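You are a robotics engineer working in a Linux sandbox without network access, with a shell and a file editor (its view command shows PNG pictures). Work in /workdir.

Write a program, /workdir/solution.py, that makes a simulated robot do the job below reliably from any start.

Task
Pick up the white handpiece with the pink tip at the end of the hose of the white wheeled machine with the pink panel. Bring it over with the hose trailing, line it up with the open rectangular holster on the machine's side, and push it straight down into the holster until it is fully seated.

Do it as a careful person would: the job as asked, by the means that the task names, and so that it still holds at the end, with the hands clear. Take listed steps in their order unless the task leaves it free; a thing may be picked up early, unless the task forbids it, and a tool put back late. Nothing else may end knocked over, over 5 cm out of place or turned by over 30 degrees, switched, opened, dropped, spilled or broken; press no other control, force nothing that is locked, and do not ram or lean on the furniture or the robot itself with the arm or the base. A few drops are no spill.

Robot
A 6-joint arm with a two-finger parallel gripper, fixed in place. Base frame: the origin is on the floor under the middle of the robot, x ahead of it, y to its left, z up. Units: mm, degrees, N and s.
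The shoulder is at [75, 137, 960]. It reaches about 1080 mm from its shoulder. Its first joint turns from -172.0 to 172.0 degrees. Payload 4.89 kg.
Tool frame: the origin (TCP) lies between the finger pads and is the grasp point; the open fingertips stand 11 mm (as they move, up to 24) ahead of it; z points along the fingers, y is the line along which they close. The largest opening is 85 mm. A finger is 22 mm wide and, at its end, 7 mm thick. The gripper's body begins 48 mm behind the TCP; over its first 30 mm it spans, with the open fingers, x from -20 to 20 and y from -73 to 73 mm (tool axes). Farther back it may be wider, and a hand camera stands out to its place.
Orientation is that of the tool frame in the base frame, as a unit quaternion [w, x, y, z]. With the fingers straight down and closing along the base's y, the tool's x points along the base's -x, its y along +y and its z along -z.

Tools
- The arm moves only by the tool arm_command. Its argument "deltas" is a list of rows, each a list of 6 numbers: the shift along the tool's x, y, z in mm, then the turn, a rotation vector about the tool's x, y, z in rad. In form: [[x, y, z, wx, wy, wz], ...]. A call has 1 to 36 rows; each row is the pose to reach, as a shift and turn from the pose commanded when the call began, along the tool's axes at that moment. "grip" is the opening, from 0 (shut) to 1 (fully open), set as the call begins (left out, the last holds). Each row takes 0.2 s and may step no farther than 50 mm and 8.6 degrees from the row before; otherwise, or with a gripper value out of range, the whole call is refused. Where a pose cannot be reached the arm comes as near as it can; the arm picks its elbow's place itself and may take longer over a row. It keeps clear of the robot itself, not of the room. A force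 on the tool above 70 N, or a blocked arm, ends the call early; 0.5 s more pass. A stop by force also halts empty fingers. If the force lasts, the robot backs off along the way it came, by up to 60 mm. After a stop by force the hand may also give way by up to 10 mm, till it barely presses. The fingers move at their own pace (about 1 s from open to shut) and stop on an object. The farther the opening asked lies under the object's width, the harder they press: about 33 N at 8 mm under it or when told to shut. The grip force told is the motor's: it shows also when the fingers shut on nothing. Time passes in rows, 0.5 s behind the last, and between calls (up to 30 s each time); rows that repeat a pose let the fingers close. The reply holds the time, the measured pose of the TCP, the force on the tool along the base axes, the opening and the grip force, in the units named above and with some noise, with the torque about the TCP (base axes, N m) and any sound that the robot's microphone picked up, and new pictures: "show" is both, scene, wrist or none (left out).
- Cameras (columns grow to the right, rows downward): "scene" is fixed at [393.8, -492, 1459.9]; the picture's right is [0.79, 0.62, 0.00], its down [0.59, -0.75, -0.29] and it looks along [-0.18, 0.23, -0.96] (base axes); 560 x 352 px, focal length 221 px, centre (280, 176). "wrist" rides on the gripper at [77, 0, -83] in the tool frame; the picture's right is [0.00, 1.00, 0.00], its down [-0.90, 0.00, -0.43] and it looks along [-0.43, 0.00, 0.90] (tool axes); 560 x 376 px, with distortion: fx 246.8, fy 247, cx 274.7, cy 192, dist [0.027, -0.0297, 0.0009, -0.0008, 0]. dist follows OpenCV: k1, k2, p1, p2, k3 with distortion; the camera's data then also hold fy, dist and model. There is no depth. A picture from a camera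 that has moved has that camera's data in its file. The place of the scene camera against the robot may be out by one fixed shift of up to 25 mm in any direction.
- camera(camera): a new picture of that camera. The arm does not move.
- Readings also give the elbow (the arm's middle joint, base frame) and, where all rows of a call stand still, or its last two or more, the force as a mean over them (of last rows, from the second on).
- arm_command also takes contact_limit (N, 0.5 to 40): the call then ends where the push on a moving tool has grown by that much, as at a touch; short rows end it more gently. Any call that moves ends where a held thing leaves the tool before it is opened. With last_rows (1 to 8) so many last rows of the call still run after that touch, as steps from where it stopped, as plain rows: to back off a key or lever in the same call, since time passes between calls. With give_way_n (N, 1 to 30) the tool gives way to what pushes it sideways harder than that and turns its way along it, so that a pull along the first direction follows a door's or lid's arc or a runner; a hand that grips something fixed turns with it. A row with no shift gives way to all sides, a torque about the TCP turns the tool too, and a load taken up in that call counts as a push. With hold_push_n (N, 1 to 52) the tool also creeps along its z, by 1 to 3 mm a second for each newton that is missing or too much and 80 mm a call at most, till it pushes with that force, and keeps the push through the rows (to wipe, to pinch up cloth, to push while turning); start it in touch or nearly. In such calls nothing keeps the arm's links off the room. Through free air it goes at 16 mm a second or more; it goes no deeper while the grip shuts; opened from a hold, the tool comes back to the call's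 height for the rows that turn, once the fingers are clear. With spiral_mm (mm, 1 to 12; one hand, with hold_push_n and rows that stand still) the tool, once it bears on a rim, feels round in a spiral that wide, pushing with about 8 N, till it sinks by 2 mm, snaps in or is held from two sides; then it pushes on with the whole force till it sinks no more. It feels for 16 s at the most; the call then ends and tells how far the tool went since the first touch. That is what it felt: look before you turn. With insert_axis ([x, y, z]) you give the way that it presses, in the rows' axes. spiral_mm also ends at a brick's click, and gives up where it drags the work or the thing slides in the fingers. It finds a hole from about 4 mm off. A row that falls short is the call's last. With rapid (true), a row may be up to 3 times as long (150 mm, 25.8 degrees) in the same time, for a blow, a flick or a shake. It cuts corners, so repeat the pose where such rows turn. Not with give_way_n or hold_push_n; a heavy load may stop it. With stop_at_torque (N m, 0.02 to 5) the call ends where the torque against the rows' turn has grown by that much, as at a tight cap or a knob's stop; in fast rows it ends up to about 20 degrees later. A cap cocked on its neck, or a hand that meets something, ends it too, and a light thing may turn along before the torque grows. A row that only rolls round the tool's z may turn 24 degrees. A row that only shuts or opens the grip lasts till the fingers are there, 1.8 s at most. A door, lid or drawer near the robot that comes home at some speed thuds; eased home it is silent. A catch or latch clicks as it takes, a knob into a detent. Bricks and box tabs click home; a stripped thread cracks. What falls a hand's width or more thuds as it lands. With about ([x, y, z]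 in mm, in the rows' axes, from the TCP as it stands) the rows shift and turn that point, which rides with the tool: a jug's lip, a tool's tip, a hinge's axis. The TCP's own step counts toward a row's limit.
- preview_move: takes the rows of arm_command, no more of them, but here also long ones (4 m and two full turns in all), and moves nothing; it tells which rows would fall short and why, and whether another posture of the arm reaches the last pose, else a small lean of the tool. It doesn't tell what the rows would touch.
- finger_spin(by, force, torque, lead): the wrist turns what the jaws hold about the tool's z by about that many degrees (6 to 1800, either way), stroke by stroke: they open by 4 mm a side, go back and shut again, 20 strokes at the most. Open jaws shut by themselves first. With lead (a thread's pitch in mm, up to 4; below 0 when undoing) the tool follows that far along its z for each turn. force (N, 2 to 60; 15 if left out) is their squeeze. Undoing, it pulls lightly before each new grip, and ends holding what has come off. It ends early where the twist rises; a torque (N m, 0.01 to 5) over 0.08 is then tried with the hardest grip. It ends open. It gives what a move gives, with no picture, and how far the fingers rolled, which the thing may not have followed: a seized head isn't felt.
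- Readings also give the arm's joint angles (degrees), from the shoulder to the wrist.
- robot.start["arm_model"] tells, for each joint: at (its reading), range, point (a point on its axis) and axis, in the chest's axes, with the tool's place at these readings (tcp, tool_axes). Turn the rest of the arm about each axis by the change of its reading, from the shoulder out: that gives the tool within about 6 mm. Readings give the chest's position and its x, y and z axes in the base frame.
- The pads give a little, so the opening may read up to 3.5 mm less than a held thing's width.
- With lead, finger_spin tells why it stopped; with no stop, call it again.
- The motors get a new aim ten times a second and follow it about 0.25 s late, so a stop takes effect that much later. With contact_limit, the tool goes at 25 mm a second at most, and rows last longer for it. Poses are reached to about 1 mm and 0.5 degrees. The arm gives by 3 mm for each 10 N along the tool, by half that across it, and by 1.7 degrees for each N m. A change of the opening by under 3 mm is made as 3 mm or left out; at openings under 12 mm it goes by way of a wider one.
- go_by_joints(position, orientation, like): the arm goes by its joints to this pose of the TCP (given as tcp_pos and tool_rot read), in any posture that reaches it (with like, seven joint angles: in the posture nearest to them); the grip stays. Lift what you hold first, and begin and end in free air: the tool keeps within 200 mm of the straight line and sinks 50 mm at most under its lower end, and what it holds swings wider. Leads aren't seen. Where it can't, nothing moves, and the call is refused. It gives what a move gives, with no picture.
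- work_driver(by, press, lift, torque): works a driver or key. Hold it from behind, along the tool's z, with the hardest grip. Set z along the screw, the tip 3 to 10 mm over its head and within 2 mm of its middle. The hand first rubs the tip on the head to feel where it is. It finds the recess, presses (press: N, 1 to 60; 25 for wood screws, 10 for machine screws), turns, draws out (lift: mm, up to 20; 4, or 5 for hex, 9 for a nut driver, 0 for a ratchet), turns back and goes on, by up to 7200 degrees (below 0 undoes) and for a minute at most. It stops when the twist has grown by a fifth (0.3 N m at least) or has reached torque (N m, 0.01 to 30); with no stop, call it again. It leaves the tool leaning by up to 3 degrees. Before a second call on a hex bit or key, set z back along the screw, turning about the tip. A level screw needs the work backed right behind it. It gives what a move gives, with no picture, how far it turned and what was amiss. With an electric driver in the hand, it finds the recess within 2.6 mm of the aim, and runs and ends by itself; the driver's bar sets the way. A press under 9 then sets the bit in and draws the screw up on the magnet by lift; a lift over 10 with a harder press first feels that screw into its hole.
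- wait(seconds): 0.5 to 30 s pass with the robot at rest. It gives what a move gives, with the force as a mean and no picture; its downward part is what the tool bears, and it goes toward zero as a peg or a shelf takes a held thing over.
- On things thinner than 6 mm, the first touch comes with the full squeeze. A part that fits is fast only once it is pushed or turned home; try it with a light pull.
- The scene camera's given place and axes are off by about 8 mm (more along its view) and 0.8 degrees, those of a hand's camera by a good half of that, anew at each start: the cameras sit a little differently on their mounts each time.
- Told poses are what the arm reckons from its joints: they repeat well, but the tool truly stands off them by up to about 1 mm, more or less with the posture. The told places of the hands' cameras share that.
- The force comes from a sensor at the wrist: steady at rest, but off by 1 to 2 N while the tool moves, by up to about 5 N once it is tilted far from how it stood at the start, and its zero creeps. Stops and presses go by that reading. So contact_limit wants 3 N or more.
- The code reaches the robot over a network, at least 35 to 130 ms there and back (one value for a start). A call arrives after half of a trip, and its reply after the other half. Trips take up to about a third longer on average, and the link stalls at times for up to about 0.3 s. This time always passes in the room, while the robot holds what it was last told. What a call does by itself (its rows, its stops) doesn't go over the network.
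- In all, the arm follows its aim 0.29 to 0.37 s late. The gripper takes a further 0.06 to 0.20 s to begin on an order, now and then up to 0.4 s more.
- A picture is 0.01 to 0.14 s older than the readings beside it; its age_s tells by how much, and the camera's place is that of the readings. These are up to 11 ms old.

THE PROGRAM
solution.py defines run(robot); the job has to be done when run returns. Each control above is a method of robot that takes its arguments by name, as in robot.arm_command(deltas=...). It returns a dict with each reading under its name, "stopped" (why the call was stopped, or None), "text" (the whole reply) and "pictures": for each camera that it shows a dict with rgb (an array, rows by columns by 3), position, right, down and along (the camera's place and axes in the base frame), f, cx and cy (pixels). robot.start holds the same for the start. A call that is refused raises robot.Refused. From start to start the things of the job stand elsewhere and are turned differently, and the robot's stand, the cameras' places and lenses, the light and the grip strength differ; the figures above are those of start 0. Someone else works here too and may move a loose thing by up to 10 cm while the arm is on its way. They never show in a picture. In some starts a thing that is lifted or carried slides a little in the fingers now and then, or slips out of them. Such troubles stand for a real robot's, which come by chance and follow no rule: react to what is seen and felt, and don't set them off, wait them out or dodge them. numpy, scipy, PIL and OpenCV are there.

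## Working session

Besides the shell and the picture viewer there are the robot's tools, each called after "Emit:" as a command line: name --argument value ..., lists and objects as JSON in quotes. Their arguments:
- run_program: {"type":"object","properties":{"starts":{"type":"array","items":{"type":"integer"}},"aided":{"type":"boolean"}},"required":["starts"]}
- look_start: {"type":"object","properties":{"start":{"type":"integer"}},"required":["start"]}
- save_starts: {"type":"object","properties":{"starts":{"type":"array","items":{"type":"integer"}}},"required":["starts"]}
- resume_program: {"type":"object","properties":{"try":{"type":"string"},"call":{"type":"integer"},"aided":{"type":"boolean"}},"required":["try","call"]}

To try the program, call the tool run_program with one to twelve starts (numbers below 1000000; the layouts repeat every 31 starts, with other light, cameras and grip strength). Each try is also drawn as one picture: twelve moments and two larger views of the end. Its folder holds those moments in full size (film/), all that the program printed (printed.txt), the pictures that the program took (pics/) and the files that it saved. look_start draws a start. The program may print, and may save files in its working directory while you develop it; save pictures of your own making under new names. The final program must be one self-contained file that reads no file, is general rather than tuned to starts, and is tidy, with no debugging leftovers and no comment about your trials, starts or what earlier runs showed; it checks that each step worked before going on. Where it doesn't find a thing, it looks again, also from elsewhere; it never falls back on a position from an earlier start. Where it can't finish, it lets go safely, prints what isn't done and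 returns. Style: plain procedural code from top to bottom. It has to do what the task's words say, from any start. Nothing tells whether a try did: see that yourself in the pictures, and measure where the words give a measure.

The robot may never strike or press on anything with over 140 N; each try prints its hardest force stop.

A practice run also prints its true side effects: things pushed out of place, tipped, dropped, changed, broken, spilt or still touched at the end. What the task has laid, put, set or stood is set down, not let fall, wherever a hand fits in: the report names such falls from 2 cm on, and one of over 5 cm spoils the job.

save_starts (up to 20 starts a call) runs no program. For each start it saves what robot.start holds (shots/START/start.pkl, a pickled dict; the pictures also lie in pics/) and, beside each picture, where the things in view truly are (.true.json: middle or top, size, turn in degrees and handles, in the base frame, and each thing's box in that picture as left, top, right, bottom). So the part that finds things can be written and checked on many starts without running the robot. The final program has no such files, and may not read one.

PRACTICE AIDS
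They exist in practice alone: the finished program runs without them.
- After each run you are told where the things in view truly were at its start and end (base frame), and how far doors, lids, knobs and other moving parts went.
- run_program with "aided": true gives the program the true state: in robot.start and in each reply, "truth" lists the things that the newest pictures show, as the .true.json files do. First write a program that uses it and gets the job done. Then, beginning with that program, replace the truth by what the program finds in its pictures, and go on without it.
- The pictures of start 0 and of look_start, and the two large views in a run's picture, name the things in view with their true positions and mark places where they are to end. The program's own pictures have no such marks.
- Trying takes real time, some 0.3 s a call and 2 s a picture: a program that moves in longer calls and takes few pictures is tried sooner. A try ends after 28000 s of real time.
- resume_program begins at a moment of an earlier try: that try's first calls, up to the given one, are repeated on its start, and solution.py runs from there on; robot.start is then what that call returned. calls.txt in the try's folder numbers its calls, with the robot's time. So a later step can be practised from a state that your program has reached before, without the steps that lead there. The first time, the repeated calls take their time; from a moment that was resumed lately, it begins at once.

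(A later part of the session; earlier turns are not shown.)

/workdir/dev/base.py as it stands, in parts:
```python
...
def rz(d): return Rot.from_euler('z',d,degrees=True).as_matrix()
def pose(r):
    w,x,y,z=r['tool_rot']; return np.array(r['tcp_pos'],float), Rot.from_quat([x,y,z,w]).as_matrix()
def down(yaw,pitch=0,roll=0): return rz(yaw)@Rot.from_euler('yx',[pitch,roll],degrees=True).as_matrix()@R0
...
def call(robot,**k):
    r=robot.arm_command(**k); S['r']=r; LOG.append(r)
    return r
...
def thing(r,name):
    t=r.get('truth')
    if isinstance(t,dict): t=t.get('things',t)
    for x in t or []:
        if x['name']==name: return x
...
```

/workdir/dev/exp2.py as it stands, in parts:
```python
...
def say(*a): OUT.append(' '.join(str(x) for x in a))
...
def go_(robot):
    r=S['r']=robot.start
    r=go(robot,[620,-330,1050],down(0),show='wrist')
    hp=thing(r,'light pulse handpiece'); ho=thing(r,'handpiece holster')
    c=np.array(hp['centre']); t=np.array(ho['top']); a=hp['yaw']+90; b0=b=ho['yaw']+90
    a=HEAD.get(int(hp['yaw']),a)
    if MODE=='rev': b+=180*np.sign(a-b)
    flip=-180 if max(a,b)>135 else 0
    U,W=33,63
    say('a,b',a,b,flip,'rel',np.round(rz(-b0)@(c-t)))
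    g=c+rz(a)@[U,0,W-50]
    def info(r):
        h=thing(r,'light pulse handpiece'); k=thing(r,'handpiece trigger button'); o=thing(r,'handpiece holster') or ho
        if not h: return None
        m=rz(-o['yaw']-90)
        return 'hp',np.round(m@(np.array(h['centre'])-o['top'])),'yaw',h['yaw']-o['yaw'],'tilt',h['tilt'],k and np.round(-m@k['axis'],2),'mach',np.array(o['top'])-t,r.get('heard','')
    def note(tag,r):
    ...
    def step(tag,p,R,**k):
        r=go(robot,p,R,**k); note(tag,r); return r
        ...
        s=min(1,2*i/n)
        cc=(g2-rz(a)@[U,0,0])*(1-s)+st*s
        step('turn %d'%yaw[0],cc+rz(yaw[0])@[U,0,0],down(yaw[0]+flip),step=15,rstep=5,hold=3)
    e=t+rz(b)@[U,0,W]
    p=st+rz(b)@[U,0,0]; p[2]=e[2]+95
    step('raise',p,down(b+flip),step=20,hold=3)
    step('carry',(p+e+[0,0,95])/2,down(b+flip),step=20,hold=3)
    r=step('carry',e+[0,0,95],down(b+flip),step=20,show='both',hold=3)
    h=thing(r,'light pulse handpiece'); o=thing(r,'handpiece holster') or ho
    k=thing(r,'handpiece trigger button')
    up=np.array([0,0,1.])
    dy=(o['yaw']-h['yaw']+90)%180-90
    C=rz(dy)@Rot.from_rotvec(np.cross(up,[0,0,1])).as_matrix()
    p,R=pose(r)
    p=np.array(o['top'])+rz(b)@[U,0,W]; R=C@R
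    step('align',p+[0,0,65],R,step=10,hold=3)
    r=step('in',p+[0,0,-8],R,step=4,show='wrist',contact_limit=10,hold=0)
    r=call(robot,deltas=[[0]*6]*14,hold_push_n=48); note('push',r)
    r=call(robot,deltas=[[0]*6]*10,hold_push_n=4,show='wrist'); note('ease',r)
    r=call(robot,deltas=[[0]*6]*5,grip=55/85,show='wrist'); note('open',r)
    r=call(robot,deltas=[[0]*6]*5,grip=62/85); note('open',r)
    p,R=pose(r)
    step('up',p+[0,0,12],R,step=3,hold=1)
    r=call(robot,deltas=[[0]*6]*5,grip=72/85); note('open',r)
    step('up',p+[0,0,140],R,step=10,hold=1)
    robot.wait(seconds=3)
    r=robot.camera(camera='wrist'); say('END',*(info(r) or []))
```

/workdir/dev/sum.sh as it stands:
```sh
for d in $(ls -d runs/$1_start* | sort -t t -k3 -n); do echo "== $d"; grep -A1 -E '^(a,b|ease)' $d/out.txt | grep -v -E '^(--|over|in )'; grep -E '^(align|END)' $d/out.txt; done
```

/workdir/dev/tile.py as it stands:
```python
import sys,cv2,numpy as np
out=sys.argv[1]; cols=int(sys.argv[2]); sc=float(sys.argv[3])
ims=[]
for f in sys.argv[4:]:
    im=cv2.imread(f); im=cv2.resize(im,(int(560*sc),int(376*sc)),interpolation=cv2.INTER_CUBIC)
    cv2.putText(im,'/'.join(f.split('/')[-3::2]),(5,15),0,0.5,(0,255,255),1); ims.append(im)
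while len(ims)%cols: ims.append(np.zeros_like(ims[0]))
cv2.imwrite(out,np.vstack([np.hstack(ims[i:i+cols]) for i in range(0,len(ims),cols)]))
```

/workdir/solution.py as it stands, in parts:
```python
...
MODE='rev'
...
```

View /workdir/dev/a.png

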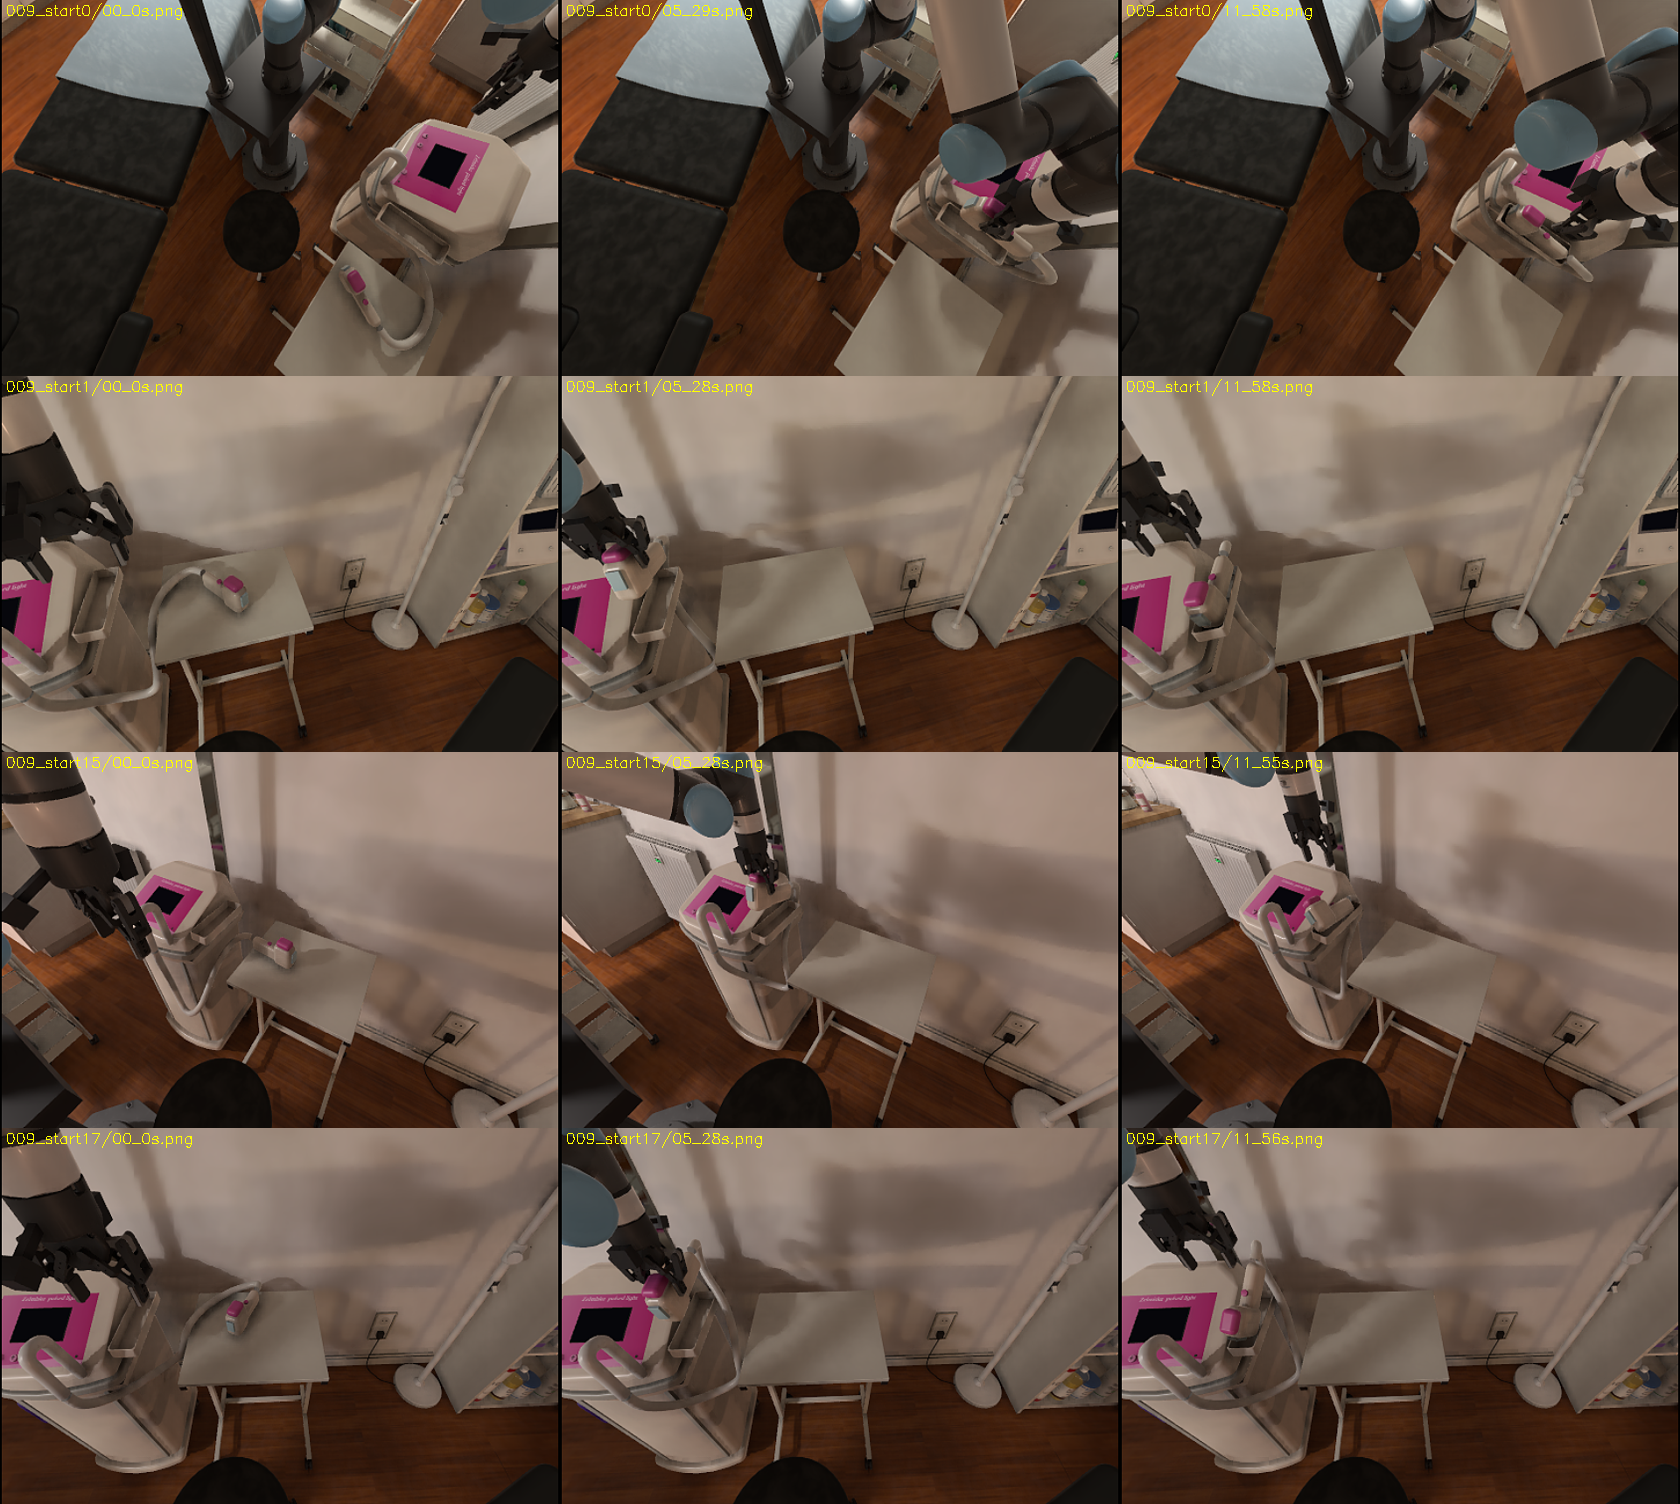

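```bash
cd /workdir; python3 - <<'E'
s=open('dev/exp2.py').read()
s=s.replace("""    if MODE=='rev': b+=180*np.sign(a-b)
    flip=-180 if max(a,b)>135 else 0
""","""    b+=MODE(a-b)
    flip=-180 if max(a,b)>135 else 180 if min(a,b)<-210 else 0
""")
i=s.index("    h=thing(r,'light pulse handpiece'); o=thing(r,'handpiece holster') or ho\n    k=")
j=s.index("    r=call(robot,deltas=[[0]*6]*14,hold_push_n=48)")
s=s[:i]+"""    h=thing(r,'light pulse handpiece'); o=thing(r,'handpiece holster') or ho
    p,R=pose(r)
    d=rz(-b)@(np.array(h['centre'])-p)
    th=np.radians(h['tilt'])*np.sign(d[0]*(50-W)-d[2]*(-U))*-1
    gu,gw=-(d[0]*np.cos(th)+d[2]*np.sin(th)),50-(-d[0]*np.sin(th)+d[2]*np.cos(th))
    say('pitch',np.round(np.degrees(th)),'grip at',round(gu),round(gw))
    dy=(o['yaw']-h['yaw']+90)%180-90
    R=down(b+flip+np.clip(dy,-5,5)*0.7)
    def arc(th):
        e=-85 if th>0 else 78
        du=gu-e
        return np.array(o['top'])+rz(b)@[e+du*np.cos(th)-gw*np.sin(th),0,du*np.sin(th)+gw*np.cos(th)]
    r=step('align',arc(th)+[0,0,36],R,step=10,hold=3)
    r=step('in',arc(th),R,step=4,contact_limit=15,hold=0)
    if abs(th)>0.04:
        r=step('level',arc(th/2),R,step=4,contact_limit=25,hold=0)
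    r=step('level',arc(0)-[0,0,4],R,step=4,show='wrist',contact_limit=25,hold=0)
"""+s[j:]
open('dev/exp3.py','w').write(s)
E
sed -i "s/\^(align|END)/^(pitch|align|END)/" dev/sum.sh
(cat dev/base.py; echo "MODE=lambda a: 0"; cat dev/exp3.py) > solution.py
```

```text
(no output)
```

Emit:
run_program --starts '[0,9,15,17,18,5,8,11,13,16]' --aided true

```text
start 0: the program ran to its end; ended at 73 s after 27 calls; force stops 0; side effects: handpiece on the floor; handpiece was dropped, not set down; picture: runs/010_start0/film.png
truly, at the start (base frame, mm): light pulse handpiece middle [666.0, -407.0, 712.0], turned 67.0 degrees; handpiece holster top [674.0, -191.0, 779.0], turned -90.0 degrees; light pulse machine plus button middle [575.0, 69.0, 789.0], slid to -0.0 (shut 0.0, open 4.0); light pulse machine minus button middle [575.0, 109.0, 789.0], slid to -0.0 (shut 0.0, open 4.0); light pulse machine ready button middle [575.0, -41.0, 789.0], slid to -0.0 (shut 0.0, open 4.0)
truly, at the end (base frame, mm): light pulse handpiece middle [861.0, -354.0, 71.0], turned 1.0 degrees; handpiece holster top [674.0, -191.0, 779.0], turned -90.0 degrees; light pulse machine ready button middle [575.0, -41.0, 789.0], slid to -0.0 (shut 0.0, open 4.0); light pulse machine plus button middle [575.0, 69.0, 789.0], slid to -0.0 (shut 0.0, open 4.0); light pulse machine minus button middle [575.0, 109.0, 789.0], slid to -0.0 (shut 0.0, open 4.0)
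truly, parts that move: light pulse machine plus button slides from 0 (shut) to 4 (open) mm: -0 at the start, -0 to -0 on the way, -0 at the end; light pulse machine minus button slides from 0 (shut) to 4 (open) mm: -0 at the start, -0 to -0 on the way, -0 at the end; light pulse machine ready button slides from 0 (shut) to 4 (open) mm: -0 at the start, -0 to -0 on the way, -0 at the end; handpiece trigger button slides from 0 (shut) to 4 (open) mm: -0 at the start, -0 to -0 on the way, -0 at the end; stool seat turns from 0 (shut) to 360 (open) degrees: -0 at the start, -0 to -0 on the way, -0 at the end

start 9: the program ran to its end; ended at 65 s after 25 calls; force stops 0; side effects: none; picture: runs/010_start9/film.png
truly, at the start (base frame, mm): light pulse handpiece middle [762.0, -381.0, 712.0], turned 126.0 degrees; handpiece holster top [640.0, -158.0, 779.0], turned -90.0 degrees; light pulse machine plus button middle [540.0, 101.0, 789.0], slid to -0.0 (shut 0.0, open 4.0); light pulse machine minus button middle [540.0, 141.0, 789.0], slid to -0.0 (shut 0.0, open 4.0); handpiece hose middle [652.0, -163.0, 616.0]
truly, at the end (base frame, mm): light pulse handpiece middle [766.0, -421.0, 713.0], turned 136.0 degrees; handpiece holster top [640.0, -158.0, 779.0], turned -90.0 degrees; light pulse machine ready button middle [540.0, -9.0, 789.0], slid to -0.0 (shut 0.0, open 4.0); light pulse machine plus button middle [540.0, 101.0, 789.0], slid to -0.0 (shut 0.0, open 4.0); light pulse machine minus button middle [540.0, 141.0, 789.0], slid to -0.0 (shut 0.0, open 4.0)
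truly, parts that move: light pulse machine plus button slides from 0 (shut) to 4 (open) mm: -0 at the start, -0 to -0 on the way, -0 at the end; light pulse machine minus button slides from 0 (shut) to 4 (open) mm: -0 at the start, -0 to -0 on the way, -0 at the end; handpiece trigger button slides from 0 (shut) to 4 (open) mm: -0 at the start, -0 to -0 on the way, -0 at the end; light pulse machine ready button slides from 0 (shut) to 4 (open) mm: -0 at the start, -0 to -0 on the way, -0 at the end

start 15: the program ran to its end; ended at 58 s after 25 calls; force stops 0; side effects: none; picture: runs/010_start15/film.png
truly, at the start (base frame, mm): light pulse handpiece middle [754.0, -317.0, 712.0], turned 176.0 degrees; handpiece holster top [689.0, -132.0, 779.0], turned -87.0 degrees
truly, at the end (base frame, mm): light pulse handpiece middle [699.0, -132.0, 831.0], turned -92.0 degrees; handpiece holster top [693.0, -133.0, 779.0], turned -87.0 degrees; handpiece trigger button middle [682.0, -132.0, 836.0], slid to -0.0 (shut 0.0, open 4.0); light pulse machine ready button middle [584.0, 10.0, 789.0], slid to -0.0 (shut 0.0, open 4.0); light pulse machine plus button middle [578.0, 120.0, 789.0], slid to -0.0 (shut 0.0, open 4.0); light pulse machine minus button middle [576.0, 160.0, 789.0], slid to -0.0 (shut 0.0, open 4.0); handpiece hose middle [519.0, -105.0, 632.0]
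truly, parts that move: handpiece trigger button slides from 0 (shut) to 4 (open) mm: -0 at the start, -0 to -0 on the way, -0 at the end; light pulse machine ready button slides from 0 (shut) to 4 (open) mm: -0 at the start, -0 to -0 on the way, -0 at the end; light pulse machine plus button slides from 0 (shut) to 4 (open) mm: -0 at the start, -0 to -0 on the way, -0 at the end; light pulse machine minus button slides from 0 (shut) to 4 (open) mm: -0 at the start, -0 to -0 on the way, -0 at the end

start 17: the program ran to its end; ended at 75 s after 27 calls; force stops 0; side effects: handpiece hose is still touched; picture: runs/010_start17/film.png
truly, at the start (base frame, mm): light pulse handpiece middle [825.0, -344.0, 712.0], turned 73.0 degrees; handpiece holster top [672.0, -86.0, 779.0], turned -83.0 degrees; handpiece hose middle [733.0, -171.0, 675.0]
truly, at the end (base frame, mm): light pulse handpiece middle [754.0, -117.0, 892.0], turned -174.0 degrees; handpiece holster top [659.0, -85.0, 779.0], turned -85.0 degrees; handpiece trigger button middle [750.0, -122.0, 909.0], slid to -0.0 (shut 0.0, open 4.0); handpiece hose middle [608.0, -91.0, 782.0]; light pulse machine ready button middle [547.0, 54.0, 789.0], slid to -0.0 (shut 0.0, open 4.0); light pulse machine plus button middle [537.0, 164.0, 789.0], slid to -0.0 (shut 0.0, open 4.0); light pulse machine minus button middle [533.0, 204.0, 789.0], slid to -0.0 (shut 0.0, open 4.0)
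truly, parts that move: handpiece trigger button slides from 0 (shut) to 4 (open) mm: -0 at the start, -0 to -0 on the way, -0 at the end; light pulse machine plus button slides from 0 (shut) to 4 (open) mm: -0 at the start, -0 to -0 on the way, -0 at the end; light pulse machine ready button slides from 0 (shut) to 4 (open) mm: -0 at the start, -0 to -0 on the way, -0 at the end; light pulse machine minus button slides from 0 (shut) to 4 (open) mm: -0 at the start, -0 to -0 on the way, -0 at the end

start 18: the program ran to its end; ended at 63 s after 25 calls; force stops 0; side effects: none; picture: runs/010_start18/film.png
truly, at the start (base frame, mm): light pulse handpiece middle [741.0, -521.0, 712.0], turned 139.0 degrees; handpiece holster top [649.0, -252.0, 779.0], turned -94.0 degrees; charging dock middle [-3007.0, -311.0, 894.0], turned -83.0 degrees; handpiece hose middle [620.0, -267.0, 622.0]
truly, at the end (base frame, mm): light pulse handpiece middle [662.0, -271.0, 835.0], turned -93.0 degrees; charging dock middle [-3007.0, -311.0, 894.0], turned -83.0 degrees; handpiece trigger button middle [645.0, -273.0, 840.0], slid to -0.0 (shut 0.0, open 4.0); light pulse machine ready button middle [559.0, -98.0, 789.0], slid to -0.0 (shut 0.0, open 4.0); light pulse machine plus button middle [566.0, 12.0, 789.0], slid to -0.0 (shut 0.0, open 4.0); light pulse machine minus button middle [568.0, 52.0, 789.0], slid to -0.0 (shut 0.0, open 4.0); handpiece hose middle [510.0, -224.0, 638.0]
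truly, parts that move: light pulse machine ready button slides from 0 (shut) to 4 (open) mm: -0 at the start, -0 to -0 on the way, -0 at the end; handpiece trigger button slides from 0 (shut) to 4 (open) mm: -0 at the start, -0 to -0 on the way, -0 at the end; light pulse machine plus button slides from 0 (shut) to 4 (open) mm: -0 at the start, -0 to -0 on the way, -0 at the end; light pulse machine minus button slides from 0 (shut) to 4 (open) mm: -0 at the start, -0 to -0 on the way, -0 at the end

start 5: the program ran to its end; ended at 55 s after 23 calls; force stops 0; side effects: none; picture: runs/010_start5/film.png
truly, at the start (base frame, mm): light pulse handpiece middle [678.0, -337.0, 712.0], turned -99.0 degrees; handpiece holster top [672.0, -201.0, 779.0], turned -93.0 degrees; light pulse machine ready button middle [579.0, -48.0, 789.0], slid to -0.0 (shut 0.0, open 4.0); light pulse machine plus button middle [584.0, 62.0, 789.0], slid to -0.0 (shut 0.0, open 4.0); light pulse machine minus button middle [586.0, 102.0, 789.0], slid to -0.0 (shut 0.0, open 4.0); handpiece trigger button middle [661.0, -334.0, 717.0], slid to -0.0 (shut 0.0, open 4.0)
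truly, at the end (base frame, mm): light pulse handpiece middle [678.0, -204.0, 829.0], turned -88.0 degrees; handpiece holster top [672.0, -201.0, 779.0], turned -93.0 degrees; handpiece trigger button middle [661.0, -205.0, 834.0], slid to -0.0 (shut 0.0, open 4.0); light pulse machine ready button middle [579.0, -48.0, 789.0], slid to -0.0 (shut 0.0, open 4.0); light pulse machine plus button middle [584.0, 62.0, 789.0], slid to -0.0 (shut 0.0, open 4.0); light pulse machine minus button middle [586.0, 102.0, 789.0], slid to -0.0 (shut 0.0, open 4.0); handpiece hose middle [489.0, -166.0, 635.0]
truly, parts that move: light pulse machine ready button slides from 0 (shut) to 4 (open) mm: -0 at the start, -0 to -0 on the way, -0 at the end; light pulse machine plus button slides from 0 (shut) to 4 (open) mm: -0 at the start, -0 to -0 on the way, -0 at the end; light pulse machine minus button slides from 0 (shut) to 4 (open) mm: -0 at the start, -0 to -0 on the way, -0 at the end; handpiece trigger button slides from 0 (shut) to 4 (open) mm: -0 at the start, -0 to -0 on the way, -0 at the end

start 8: the program ran to its end; ended at 57 s after 23 calls; force stops 0; side effects: none; picture: runs/010_start8/film.png
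truly, at the start (base frame, mm): light pulse handpiece middle [739.0, -356.0, 712.0], turned -80.0 degrees; handpiece holster top [680.0, -191.0, 779.0], turned -87.0 degrees; charging dock middle [-2939.0, -662.0, 894.0], turned 40.0 degrees; light pulse machine minus button middle [567.0, 103.0, 789.0], slid to -0.0 (shut 0.0, open 4.0); light pulse machine plus button middle [568.0, 63.0, 789.0], slid to -0.0 (shut 0.0, open 4.0); light pulse machine ready button middle [573.0, -46.0, 789.0], slid to -0.0 (shut 0.0, open 4.0)
truly, at the end (base frame, mm): light pulse handpiece middle [686.0, -192.0, 831.0], turned -82.0 degrees; handpiece holster top [683.0, -191.0, 779.0], turned -87.0 degrees; charging dock middle [-2939.0, -662.0, 894.0], turned 40.0 degrees; handpiece trigger button middle [669.0, -194.0, 836.0], slid to -0.0 (shut 0.0, open 4.0); light pulse machine ready button middle [575.0, -48.0, 789.0], slid to -0.0 (shut 0.0, open 4.0); light pulse machine plus button middle [569.0, 62.0, 789.0], slid to -0.0 (shut 0.0, open 4.0); light pulse machine minus button middle [567.0, 102.0, 789.0], slid to -0.0 (shut 0.0, open 4.0); handpiece hose middle [495.0, -179.0, 636.0]
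truly, parts that move: light pulse machine minus button slides from 0 (shut) to 4 (open) mm: -0 at the start, -0 to -0 on the way, -0 at the end; light pulse machine plus button slides from 0 (shut) to 4 (open) mm: -0 at the start, -0 to -0 on the way, -0 at the end; light pulse machine ready button slides from 0 (shut) to 4 (open) mm: -0 at the start, -0 to -0 on the way, -0 at the end; handpiece trigger button slides from 0 (shut) to 4 (open) mm: -0 at the start, -0 to -0 on the way, -0 at the end

start 11: the program ran to its end; ended at 57 s after 23 calls; force stops 0; side effects: none; picture: runs/010_start11/film.png
truly, at the start (base frame, mm): light pulse handpiece middle [651.0, -546.0, 712.0], turned -142.0 degrees; handpiece holster top [692.0, -308.0, 779.0], turned -97.0 degrees; charging dock middle [-2919.0, -247.0, 894.0], turned 78.0 degrees
truly, at the end (base frame, mm): light pulse handpiece middle [698.0, -308.0, 829.0], turned -97.0 degrees; handpiece holster top [695.0, -309.0, 779.0], turned -96.0 degrees; charging dock middle [-2919.0, -247.0, 894.0], turned 78.0 degrees; handpiece trigger button middle [681.0, -306.0, 834.0], slid to -0.0 (shut 0.0, open 4.0); light pulse machine ready button middle [611.0, -150.0, 789.0], slid to -0.0 (shut 0.0, open 4.0); light pulse machine plus button middle [624.0, -41.0, 789.0], slid to -0.0 (shut 0.0, open 4.0); light pulse machine minus button middle [628.0, -1.0, 789.0], slid to -0.0 (shut 0.0, open 4.0); handpiece hose middle [506.0, -255.0, 635.0]
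truly, parts that move: light pulse machine ready button slides from 0 (shut) to 4 (open) mm: -0 at the start, -0 to -0 on the way, -0 at the end; light pulse machine plus button slides from 0 (shut) to 4 (open) mm: -0 at the start, -0 to -0 on the way, -0 at the end; handpiece trigger button slides from 0 (shut) to 4 (open) mm: -0 at the start, -0 to -0 on the way, -0 at the end; light pulse machine minus button slides from 0 (shut) to 4 (open) mm: -0 at the start, -0 to -0 on the way, -0 at the end

start 13: the program ran to its end; ended at 55 s after 23 calls; force stops 0; side effects: none; picture: runs/010_start13/film.png
truly, at the start (base frame, mm): light pulse handpiece middle [767.0, -475.0, 712.0], turned -45.0 degrees; handpiece holster top [666.0, -240.0, 779.0], turned -91.0 degrees; charging dock middle [-3085.0, -503.0, 894.0], turned 151.0 degrees; light pulse machine ready button middle [568.0, -89.0, 789.0], slid to -0.0 (shut 0.0, open 4.0); light pulse machine plus button middle [569.0, 21.0, 789.0], slid to -0.0 (shut 0.0, open 4.0); light pulse machine minus button middle [570.0, 61.0, 789.0], slid to -0.0 (shut 0.0, open 4.0)
truly, at the end (base frame, mm): light pulse handpiece middle [665.0, -240.0, 831.0], turned -86.0 degrees; charging dock middle [-3085.0, -503.0, 894.0], turned 151.0 degrees; handpiece trigger button middle [648.0, -241.0, 836.0], slid to -0.0 (shut 0.0, open 4.0); light pulse machine ready button middle [569.0, -89.0, 789.0], slid to -0.0 (shut 0.0, open 4.0); light pulse machine plus button middle [570.0, 21.0, 789.0], slid to -0.0 (shut 0.0, open 4.0); light pulse machine minus button middle [571.0, 61.0, 789.0], slid to -0.0 (shut 0.0, open 4.0); handpiece hose middle [455.0, -215.0, 656.0]
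truly, parts that move: light pulse machine ready button slides from 0 (shut) to 4 (open) mm: -0 at the start, -0 to -0 on the way, -0 at the end; light pulse machine plus button slides from 0 (shut) to 4 (open) mm: -0 at the start, -0 to -0 on the way, -0 at the end; light pulse machine minus button slides from 0 (shut) to 4 (open) mm: -0 at the start, -0 to -0 on the way, -0 at the end; handpiece trigger button slides from 0 (shut) to 4 (open) mm: -0 at the start, -0 to -0 on the way, -0 at the end

start 16: the program ran to its end; ended at 59 s after 24 calls; force stops 0; side effects: none; picture: runs/010_start16/film.png
truly, at the start (base frame, mm): light pulse handpiece middle [762.0, -436.0, 712.0], turned -137.0 degrees; handpiece holster top [750.0, -170.0, 779.0], turned -84.0 degrees; charging dock middle [-2811.0, -887.0, 894.0], turned 12.0 degrees; light pulse machine ready button middle [635.0, -32.0, 789.0], slid to -0.0 (shut 0.0, open 4.0); light pulse machine plus button middle [623.0, 77.0, 789.0], slid to -0.0 (shut 0.0, open 4.0); light pulse machine minus button middle [619.0, 117.0, 789.0], slid to -0.0 (shut 0.0, open 4.0); handpiece hose middle [575.0, -179.0, 588.0]
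truly, at the end (base frame, mm): light pulse handpiece middle [756.0, -171.0, 829.0], turned -84.0 degrees; charging dock middle [-2811.0, -887.0, 894.0], turned 12.0 degrees; handpiece trigger button middle [739.0, -172.0, 834.0], slid to -0.0 (shut 0.0, open 4.0); light pulse machine ready button middle [636.0, -34.0, 789.0], slid to -0.0 (shut 0.0, open 4.0); light pulse machine plus button middle [624.0, 76.0, 789.0], slid to -0.0 (shut 0.0, open 4.0); light pulse machine minus button middle [619.0, 115.0, 789.0], slid to -0.0 (shut 0.0, open 4.0); handpiece hose middle [557.0, -161.0, 635.0]
truly, parts that move: light pulse machine ready button slides from 0 (shut) to 4 (open) mm: -0 at the start, -0 to -0 on the way, -0 at the end; light pulse machine plus button slides from 0 (shut) to 4 (open) mm: -0 at the start, -0 to -0 on the way, -0 at the end; light pulse machine minus button slides from 0 (shut) to 4 (open) mm: -0 at the start, -0 to -0 on the way, -0 at the end; handpiece trigger button slides from 0 (shut) to 4 (open) mm: -0 at the start, -0 to -0 on the way, -0 at the end
```

```bash
cd /workdir; bash dev/sum.sh 010
```

```text
== runs/010_start0
a,b -203 0.0 0 rel [  -8. -216.  -67.]
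ease 56.8 [703.3, -191.9, 859.6] F [ 1.7 -1.1  4.6] T [0.16 0.5  0.22] w 49.9 None 
      hp [ 5. -1. 95.] yaw 0.0 tilt 48 [0.74 0.   0.67] mach [0. 0. 0.] 
pitch 8.0 grip at 36 67
align 44.7 [700.0, -189.6, 897.2] F [ 1.8 -1.2 -2.9] T [0.23 0.35 0.14] w 49.9 None 
END hp [ 187. -163. -708.] yaw 91.0 tilt 111 None mach [0. 0. 0.] 
== runs/010_start5
a,b -9.0 -3.0 0 rel [  13. -135.  -67.]
ease 39.7 [710.6, -203.2, 840.2] F [ 0.5 -0.5  2.1] T [-0.14 -0.2   0.14] w 50.2 None 
      hp [ 4. -1. 51.] yaw 0.0 tilt 1 [-0.01  0.01  1.  ] mach [0. 0. 0.] 
pitch 14.0 grip at 39 64
align 27.1 [691.4, -201.8, 907.0] F [-0.1 -1.1 -9. ] T [-0.33 -0.66  0.21] w 50.2 None 
END hp [ 6. -3. 50.] yaw 5.0 tilt 0 [0. 0. 1.] mach [0. 0. 0.] 
== runs/010_start8
a,b 10.0 3.0 0 rel [  50. -168.  -67.]
ease 40.7 [716.0, -188.8, 841.0] F [-0.1 -1.3  2.6] T [-0.29 -0.18  0.38] w 50.0 None 
      hp [ 1.  1. 50.] yaw 0.0 tilt 0 [0. 0. 1.] mach [3. 0. 0.] 
pitch 7.0 grip at 35 63
align 28.9 [706.0, -189.8, 891.9] F [ 0.1 -1.6 -8.2] T [-0.45 -0.64  0.37] w 50.0 None 
END hp [ 3. -1. 52.] yaw 5.0 tilt 5 [-0.02  0.09  1.  ] mach [3. 0. 0.] 
== runs/010_start9
a,b -144 0.0 0 rel [ 122. -223.  -67.]
ease 49.7 [550.2, -158.2, 964.5] F [-0.   0.5  0.9] T [-0.05 -0.03  0.  ] w 0.0 None 
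      hp [ 126. -263.  -66.] yaw 226.0 tilt 1 [-0.01 -0.01  1.  ] mach [0. 0. 0.] 
pitch 1.0 grip at -90 275
align 39.8 [545.4, -158.0, 1090.7] F [-0.   0.2  0.1] T [-0.02 -0.03  0.  ] w 0.0 None 
END hp [ 126. -263.  -66.] yaw 226.0 tilt 1 None mach [0. 0. 0.] 
== runs/010_start11
a,b -52.0 -7.0 0 rel [ -12. -241.  -67.]
ease 41.4 [729.3, -312.3, 843.0] F [ 0.  -0.8  2. ] T [-0.02 -0.32  0.07] w 50.0 None 
      hp [ 2.  1. 50.] yaw -1.0 tilt 0 [-0.01 -0.    1.  ] mach [ 3. -1.  0.] 
pitch 15.0 grip at 37 64
align 28.8 [709.0, -309.7, 908.2] F [ 0.6 -0.9 -8.1] T [-0.12 -0.7   0.06] w 50.0 None 
END hp [ 3.  1. 50.] yaw -1.0 tilt 0 [0. 0. 1.] mach [ 3. -1.  0.] 
== runs/010_start13
a,b 45.0 -1.0 0 rel [ 105. -233.  -67.]
ease 39.1 [700.2, -241.0, 839.7] F [-0.7 -3.2  3.2] T [-0.48 -0.12  0.92] w 50.4 None 
      hp [ 0.  0. 50.] yaw 0.0 tilt 0 [0.01 0.   1.  ] mach [0. 0. 0.] 
pitch 2.0 grip at 34 63
align 29.2 [698.1, -240.1, 881.9] F [-1.  -3.4 -5.9] T [-0.65 -0.19  0.9 ] w 50.0 None 
END hp [-1. -0. 52.] yaw 5.0 tilt 5 [-0.01  0.09  1.  ] mach [0. 0. 0.] 
== runs/010_start15
a,b -94 3.0 0 rel [  55. -188.  -67.]
ease 43.6 [722.7, -130.5, 839.9] F [1.7 1.3 3.5] T [ 0.34 -0.35 -0.43] w 49.9 None 
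      hp [-1.  1. 50.] yaw 0.0 tilt 0 [-0.   -0.01  1.  ] mach [ 4. -1.  0.] 
pitch 9.0 grip at 34 64
align 31.8 [710.0, -131.0, 897.0] F [ 1.2  1.3 -7.2] T [ 0.41 -0.58 -0.37] w 49.9 None 
END hp [ 6.  1. 52.] yaw -5.0 tilt 5 [-0.01 -0.09  1.  ] mach [ 4. -1.  0.] 
== runs/010_start16
a,b -47.0 6.0 0 rel [ -16. -266.  -67.]
ease 43.5 [788.7, -165.7, 837.9] F [ 0.6 -0.2  2.8] T [-0.08 -0.34  0.05] w 49.9 None 
      hp [ 6. -1. 50.] yaw 0.0 tilt 0 [0. 0. 1.] mach [0. 0. 0.] 
pitch 16.0 grip at 38 64
align 30.1 [765.4, -168.4, 910.5] F [ 0.1 -0.2 -8.2] T [-0.17 -0.75  0.01] w 49.9 None 
END hp [ 6. -2. 50.] yaw 0.0 tilt 0 [0. 0. 1.] mach [0. 0. 0.] 
== runs/010_start17
a,b -197 7.0 0 rel [ 120. -275.  -67.]
ease 58.6 [690.9, -83.3, 840.1] F [ 2.2 -0.5  6. ] T [ 0.08  0.18 -0.1 ] w 50.0 None 
      hp [-4. -3. 51.] yaw 2.0 tilt 1 [ 0.02 -0.    1.  ] mach [-13.   1.   0.] 
pitch -41.0 grip at 22 65
align 43.6 [749.4, -76.7, 900.1] F [ 1.6  0.6 -4.4] T [ 0.13  0.05 -0.2 ] w 50.0 None 
END hp [ 92. -40. 113.] yaw -89.0 tilt 87 [ 0.   -0.99  0.05] mach [-13.   1.   0.] 
== runs/010_start18
a,b -131 -4.0 0 rel [ 111. -262.  -67.]
ease 46.7 [681.5, -254.3, 838.5] F [1.7 0.8 5.6] T [ 0.54 -0.21 -0.3 ] w 50.0 None 
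      hp [ 2.  1. 50.] yaw -1.0 tilt 0 [0.01 0.   1.  ] mach [0. 0. 0.] 
pitch 4.0 grip at 32 66
align 35.3 [675.0, -254.2, 889.4] F [ 1.9  0.7 -5.4] T [ 0.5  -0.18 -0.29] w 50.0 None 
END hp [ 14. -18.  56.] yaw 1.0 tilt 30 [ 0.   -0.5   0.87] mach [0. 0. 0.] 
```

```bash
cd /workdir; for s in 9 0 17; do grep -E '^(lift|turn|raise|carry|pitch|in|level|push)' runs/010_start$s/out.txt | cut -c1-130; echo; done; (cat dev/base.py; echo "MODE=lambda a: -360"; cat dev/exp3.py) > solution.py
```

```text
lift 15.6 [735.7, -400.5, 771.4] F [-0.1  0.9 -0. ] T [ 0.17 -0.02 -0.01] w 41.6 stopped in row 7: the held thing left the tool; t
turn -108 18.5 [697.0, -435.7, 770.5] F [-2.7  3.1  1.4] T [ 0.18  0.13 -0.58] w 40.3 None 
turn -72 21.4 [661.6, -459.4, 772.8] F [-2.8  6.4  5.2] T [ 0.46  0.07 -1.16] w 42.4 None 
turn -36 24.3 [674.1, -447.7, 770.2] F [-1.9  2.8  8.5] T [ 0.29 -0.08 -1.27] w 52.1 None 
turn 0 26.1 [681.1, -432.2, 766.8] F [-0.6  0.   0.6] T [-0.01 -0.1  -0.01] w 17.2 stopped in row 7: the held thing left the tool;
raise 29.1 [682.9, -427.9, 936.5] F [0.2 0.3 0.2] T [-0.05  0.03 -0.03] w 0.0 None 
carry 31.8 [677.8, -293.5, 938.2] F [ 0.1 -0.  -0.1] T [ 0.08 -0.04  0.  ] w 0.0 None 
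carry 34.5 [672.5, -157.7, 936.9] F [-0.3  0.1  0.3] T [ 0.03 -0.05 -0.02] w 0.0 None 
pitch 1.0 grip at -90 275
in 42.5 [546.2, -157.5, 1054.5] F [0.4 0.4 0.2] T [-0.06  0.04 -0.01] w 0.0 None 
level 43.6 [550.4, -158.3, 1050.4] F [-0.6  0.1  0.8] T [-0.03 -0.09  0.01] w 0.0 None 
push 47.0 [550.3, -158.3, 970.6] F [0.2 0.1 0.6] T [-0.11 -0.03  0.  ] w 0.0 None 

lift 17.5 [634.9, -395.0, 769.8] F [ 0.6 -0.1 -6.5] T [ 0.1  -0.32  0.1 ] w 49.9 None 
turn -162 20.7 [642.0, -439.9, 770.8] F [-0.9  2.3 -5.5] T [ 0.37 -0.01 -0.78] w 49.9 None 
turn -121 23.8 [665.1, -478.1, 769.8] F [-0.4  3.5 -5.3] T [ 0.58 -0.11 -1.18] w 49.9 None 
turn -81 26.9 [689.6, -492.7, 769.2] F [ 1.8  3.4 -6.2] T [ 0.87 -0.47 -1.38] w 50.4 None 
turn -40 30.0 [709.0, -479.7, 769.3] F [ 2.5  4.8 -4.3] T [ 1.   -0.41 -1.93] w 52.4 None 
turn 0 33.8 [713.7, -461.2, 768.8] F [ 1.8 -2.  -3.5] T [0.41 0.27 0.4 ] w 52.4 None 
raise 36.9 [717.9, -459.1, 936.4] F [ 0.5 -1.5 -4.6] T [0.44 0.14 0.16] w 52.4 None 
carry 39.6 [711.7, -326.2, 937.6] F [ 0.9 -2.4 -4.2] T [0.15 0.33 0.43] w 50.4 None 
carry 42.4 [707.9, -191.2, 938.5] F [ 1.5 -2.3 -3.1] T [-0.1   0.46  0.46] w 49.9 None 
pitch 8.0 grip at 36 67
in 47.2 [699.4, -191.0, 866.6] F [0.3 1.1 7.8] T [0.13 0.58 0.17] w 49.9 None 
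level 49.0 [703.2, -191.9, 866.5] F [ 2.2 -0.5 -1. ] T [0.16 0.35 0.18] w 49.9 stopped in row 4: the force on the tool changed by 
level 50.6 [704.8, -192.0, 866.4] F [ 2.4 -0.9 -0.9] T [0.19 0.37 0.18] w 49.9 stopped in row 5: the force on the tool changed by 
push 54.1 [704.4, -192.8, 859.6] F [-2.   1.5 35.2] T [0.34 0.99 0.23] w 49.9 None 

lift 16.5 [792.9, -335.1, 770.3] F [ 1.  -1.1 -6.1] T [ 0.09 -0.36  0.21] w 50.0 None 
turn -156 19.6 [751.8, -361.3, 771.3] F [-4.   2.  -4.2] T [ 0.1   0.24 -0.73] w 50.0 None 
turn -115 22.8 [723.4, -380.4, 770.7] F [-4.2  4.5 -3.8] T [ 0.22  0.56 -1.17] w 50.0 None 
turn -74 26.0 [723.5, -383.5, 770.3] F [-2.7  6.3 -3. ] T [ 0.36  0.66 -1.47] w 50.8 None 
turn -33 29.2 [740.6, -370.0, 768.6] F [-1.   6.1 -2.8] T [ 0.6   0.61 -1.42] w 51.6 None 
turn 7 32.3 [745.7, -349.4, 769.8] F [ 0.9  3.8 -2.5] T [ 0.5   0.48 -0.9 ] w 51.2 None 
raise 35.5 [745.8, -347.1, 935.5] F [ 1.2  2.5 -6.3] T [ 0.45 -0.1  -0.58] w 51.2 None 
carry 38.3 [724.2, -216.1, 935.2] F [ 1.3  0.9 -5.3] T [ 0.37 -0.08 -0.3 ] w 51.2 None 
carry 41.0 [703.3, -82.2, 935.6] F [ 1.7  0.7 -5. ] T [ 0.2   0.02 -0.2 ] w 50.0 None 
pitch -41.0 grip at 22 65
in 46.3 [748.7, -76.5, 873.7] F [-0.3  0.6 -2.7] T [ 0.13  0.28 -0.12] w 50.0 stopped in row 9: the force on the tool changed by a
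level 49.2 [724.0, -80.8, 867.3] F [ 5.6  0.1 10.2] T [ 0.28 -0.45 -0.24] w 50.0 None 
level 52.1 [693.0, -84.4, 844.5] F [ 0.7  0.7 19.6] T [-0.19 -0.28 -0.05] w 50.0 None 
push 55.7 [693.3, -84.6, 839.0] F [-1.5  1.8 38.9] T [ 0.35  0.09 -0.03] w 50.0 None 
```

Emit:
run_program --starts '[0,17,1]' --aided true

```text
start 0: the program ran to its end; ended at 63 s after 26 calls; force stops 0; side effects: none; picture: runs/011_start0/film.png
truly, at the start (base frame, mm): light pulse handpiece middle [666.0, -407.0, 712.0], turned 67.0 degrees; handpiece holster top [674.0, -191.0, 779.0], turned -90.0 degrees; light pulse machine plus button middle [575.0, 69.0, 789.0], slid to -0.0 (shut 0.0, open 4.0); light pulse machine minus button middle [575.0, 109.0, 789.0], slid to -0.0 (shut 0.0, open 4.0); light pulse machine ready button middle [575.0, -41.0, 789.0], slid to -0.0 (shut 0.0, open 4.0)
truly, at the end (base frame, mm): light pulse handpiece middle [676.0, -195.0, 829.0], turned -84.0 degrees; handpiece holster top [676.0, -191.0, 779.0], turned -90.0 degrees; handpiece trigger button middle [659.0, -197.0, 834.0], slid to -0.0 (shut 0.0, open 4.0); light pulse machine ready button middle [576.0, -42.0, 789.0], slid to -0.0 (shut 0.0, open 4.0); handpiece hose middle [585.0, -238.0, 724.0]; light pulse machine plus button middle [576.0, 68.0, 789.0], slid to -0.0 (shut 0.0, open 4.0); light pulse machine minus button middle [576.0, 108.0, 789.0], slid to -0.0 (shut 0.0, open 4.0)
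truly, parts that move: light pulse machine plus button slides from 0 (shut) to 4 (open) mm: -0 at the start, -0 to -0 on the way, -0 at the end; light pulse machine minus button slides from 0 (shut) to 4 (open) mm: -0 at the start, -0 to -0 on the way, -0 at the end; light pulse machine ready button slides from 0 (shut) to 4 (open) mm: -0 at the start, -0 to -0 on the way, -0 at the end; handpiece trigger button slides from 0 (shut) to 4 (open) mm: -0 at the start, -0 to -0 on the way, -0 at the end; stool seat turns from 0 (shut) to 360 (open) degrees: -0 at the start, -0 to -0 on the way, -0 at the end

start 17: the program ran to its end; ended at 63 s after 26 calls; force stops 0; side effects: none; picture: runs/011_start17/film.png
truly, at the start (base frame, mm): light pulse handpiece middle [825.0, -344.0, 712.0], turned 73.0 degrees; handpiece holster top [672.0, -86.0, 779.0], turned -83.0 degrees; handpiece hose middle [733.0, -171.0, 675.0]
truly, at the end (base frame, mm): light pulse handpiece middle [673.0, -89.0, 832.0], turned -77.0 degrees; handpiece holster top [673.0, -85.0, 779.0], turned -83.0 degrees; handpiece trigger button middle [657.0, -93.0, 838.0], slid to -0.0 (shut 0.0, open 4.0); handpiece hose middle [597.0, -125.0, 710.0]; light pulse machine plus button middle [542.0, 160.0, 789.0], slid to -0.0 (shut 0.0, open 4.0); light pulse machine minus button middle [537.0, 199.0, 789.0], slid to -0.0 (shut 0.0, open 4.0)
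truly, parts that move: handpiece trigger button slides from 0 (shut) to 4 (open) mm: -0 at the start, -0 to -0 on the way, -0 at the end; light pulse machine plus button slides from 0 (shut) to 4 (open) mm: -0 at the start, -0 to -0 on the way, -0 at the end; light pulse machine ready button slides from 0 (shut) to 4 (open) mm: -0 at the start, -0 to -0 on the way, -0 at the end; light pulse machine minus button slides from 0 (shut) to 4 (open) mm: -0 at the start, -0 to -0 on the way, -0 at the end

start 1: the program ran to its end; ended at 70 s after 27 calls; force stops 0; side effects: none; picture: runs/011_start1/film.png
truly, at the start (base frame, mm): light pulse handpiece middle [665.0, -557.0, 712.0], turned 122.0 degrees; handpiece holster top [641.0, -258.0, 779.0], turned -96.0 degrees
truly, at the end (base frame, mm): light pulse handpiece middle [639.0, -262.0, 833.0], turned -90.0 degrees; handpiece trigger button middle [622.0, -262.0, 839.0], slid to -0.0 (shut 0.0, open 4.0); light pulse machine ready button middle [558.0, -100.0, 789.0], slid to -0.0 (shut 0.0, open 4.0); light pulse machine plus button middle [569.0, 9.0, 789.0], slid to -0.0 (shut 0.0, open 4.0); handpiece hose middle [501.0, -262.0, 679.0]; light pulse machine minus button middle [573.0, 49.0, 789.0], slid to -0.0 (shut 0.0, open 4.0)
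truly, parts that move: light pulse machine ready button slides from 0 (shut) to 4 (open) mm: -0 at the start, -0 to -0 on the way, -0 at the end; handpiece trigger button slides from 0 (shut) to 4 (open) mm: -0 at the start, -0 to -0 on the way, -0 at the end; light pulse machine plus button slides from 0 (shut) to 4 (open) mm: -0 at the start, -0 to -0 on the way, -0 at the end; light pulse machine minus button slides from 0 (shut) to 4 (open) mm: -0 at the start, -0 to -0 on the way, -0 at the end
```

```bash
cd /workdir; for s in 0 17 1; do grep -E '^(lift|turn|raise|carry|pitch|align|END)' runs/011_start$s/out.txt | cut -c1-130; echo; done; python3 dev/tile.py dev/a.png 4 0.75 $(for s in 010_start9 010_start17 011_start17 011_start1; do ls runs/$s/film/*.png | sed -n '4p;5p;6p;8p'; done)
```

```text
lift 14.2 [635.4, -393.7, 770.4] F [ 1.  -0.  -6.5] T [ 0.1  -0.22  0.12] w 49.9 None 
turn -242 17.2 [659.5, -403.4, 770.2] F [ 3.6  1.  -6. ] T [-0.08 -0.48  0.47] w 49.9 None 
turn -281 20.1 [690.7, -427.9, 770.5] F [ 5.4  4.4 -4.4] T [ 0.16 -0.51  0.31] w 49.9 None 
turn -320 23.0 [710.3, -440.9, 771.2] F [ 1.8  5.6 -3.9] T [ 0.28 -0.28  0.03] w 49.9 None 
turn -360 25.9 [717.1, -461.4, 769.8] F [-1.2  4.3 -4. ] T [0.28 0.08 0.04] w 49.9 None 
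raise 29.0 [717.9, -459.2, 936.0] F [-1.1  2.6 -7. ] T [ 0.66 -0.28 -0.02] w 49.9 None 
carry 31.8 [710.2, -326.8, 935.3] F [-1.4  0.3 -6.6] T [ 0.27 -0.12  0.2 ] w 49.9 None 
carry 34.5 [707.1, -191.6, 936.0] F [-0.3 -1.  -7. ] T [-0.   -0.14  0.39] w 49.9 None 
pitch 9.0 grip at 35 65
align 36.6 [697.3, -191.0, 897.4] F [-0.6 -1.4 -6. ] T [-0.09 -0.14  0.39] w 49.9 None 
END hp [ 0. -4. 50.] yaw 6.0 tilt 0 [0. 0. 1.] mach [2. 0. 0.] 

lift 13.1 [793.6, -333.9, 770.0] F [ 1.  -1.2 -6.3] T [ 0.12 -0.35  0.2 ] w 50.0 None 
turn -236 16.0 [751.1, -319.2, 770.1] F [ 4.8 -0.8 -6.1] T [ 0.05 -0.57  0.48] w 50.0 None 
turn -275 19.0 [718.5, -319.9, 769.9] F [ 4.2  0.9 -5.6] T [ 0.18 -0.41  0.33] w 50.0 None 
turn -314 22.0 [737.8, -329.4, 770.4] F [ 2.3  3.1 -4.9] T [ 0.24 -0.44  0.22] w 50.0 None 
turn -353 25.0 [747.2, -350.3, 770.7] F [ 0.3  1.7 -4.8] T [ 0.18 -0.08  0.34] w 50.0 None 
raise 28.1 [747.8, -347.3, 936.0] F [-0.7  0.6 -6.1] T [0.19 0.08 0.35] w 50.0 None 
carry 30.9 [728.2, -215.7, 936.2] F [-0.  -1.3 -5.6] T [-0.16  0.19  0.49] w 50.0 None 
carry 33.7 [705.3, -81.7, 937.2] F [-0.2 -2.8 -4.5] T [-0.32  0.34  0.49] w 50.0 None 
pitch 3.0 grip at 34 63
align 36.3 [703.1, -81.1, 886.0] F [-0.  -3.4 -3.6] T [-0.42  0.39  0.53] w 50.0 None 
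END hp [ 1. -3. 53.] yaw 6.0 tilt 2 [0.04 0.01 1.  ] mach [0. 0. 0.] 

lift 14.2 [636.4, -574.9, 770.4] F [-0.2 -0.9 -7.1] T [ 0.07 -0.4   0.16] w 50.0 None 
turn -191 17.4 [615.0, -536.3, 769.1] F [ 3.7 -4.8 -6.8] T [-0.25 -0.66  1.22] w 50.8 None 
turn -235 20.8 [612.8, -505.1, 769.4] F [ 8.9 -2.  -6.6] T [-0.25 -0.99  1.27] w 52.5 None 
turn -278 24.0 [629.9, -494.5, 771.1] F [10.7  3.2 -4.3] T [ 0.17 -0.9   0.78] w 51.7 None 
turn -322 27.2 [649.3, -509.5, 772.3] F [ 5.7  7.  -2.1] T [ 0.31 -0.27  0.3 ] w 51.7 None 
turn -366 30.4 [654.9, -532.9, 770.3] F [-0.5  4.3 -3.1] T [0.22 0.25 0.34] w 50.4 None 
raise 33.6 [655.8, -527.9, 934.1] F [-1.1  2.1 -7.5] T [0.73 0.05 0.12] w 50.4 None 
carry 36.5 [663.5, -397.3, 933.1] F [-1.2  0.1 -6.4] T [0.38 0.23 0.41] w 50.4 None 
carry 39.3 [675.2, -261.8, 934.9] F [-1.5 -0.7 -6. ] T [0.13 0.44 0.43] w 50.0 None 
pitch 9.0 grip at 35 67
align 41.5 [664.3, -260.4, 899.4] F [-0.7 -0.4 -5.5] T [-0.07  0.72  0.48] w 50.0 None 
END hp [-3. -3. 54.] yaw 6.0 tilt 3 [ 0.05 -0.    1.  ] mach [ 1. -1.  0.] 
```

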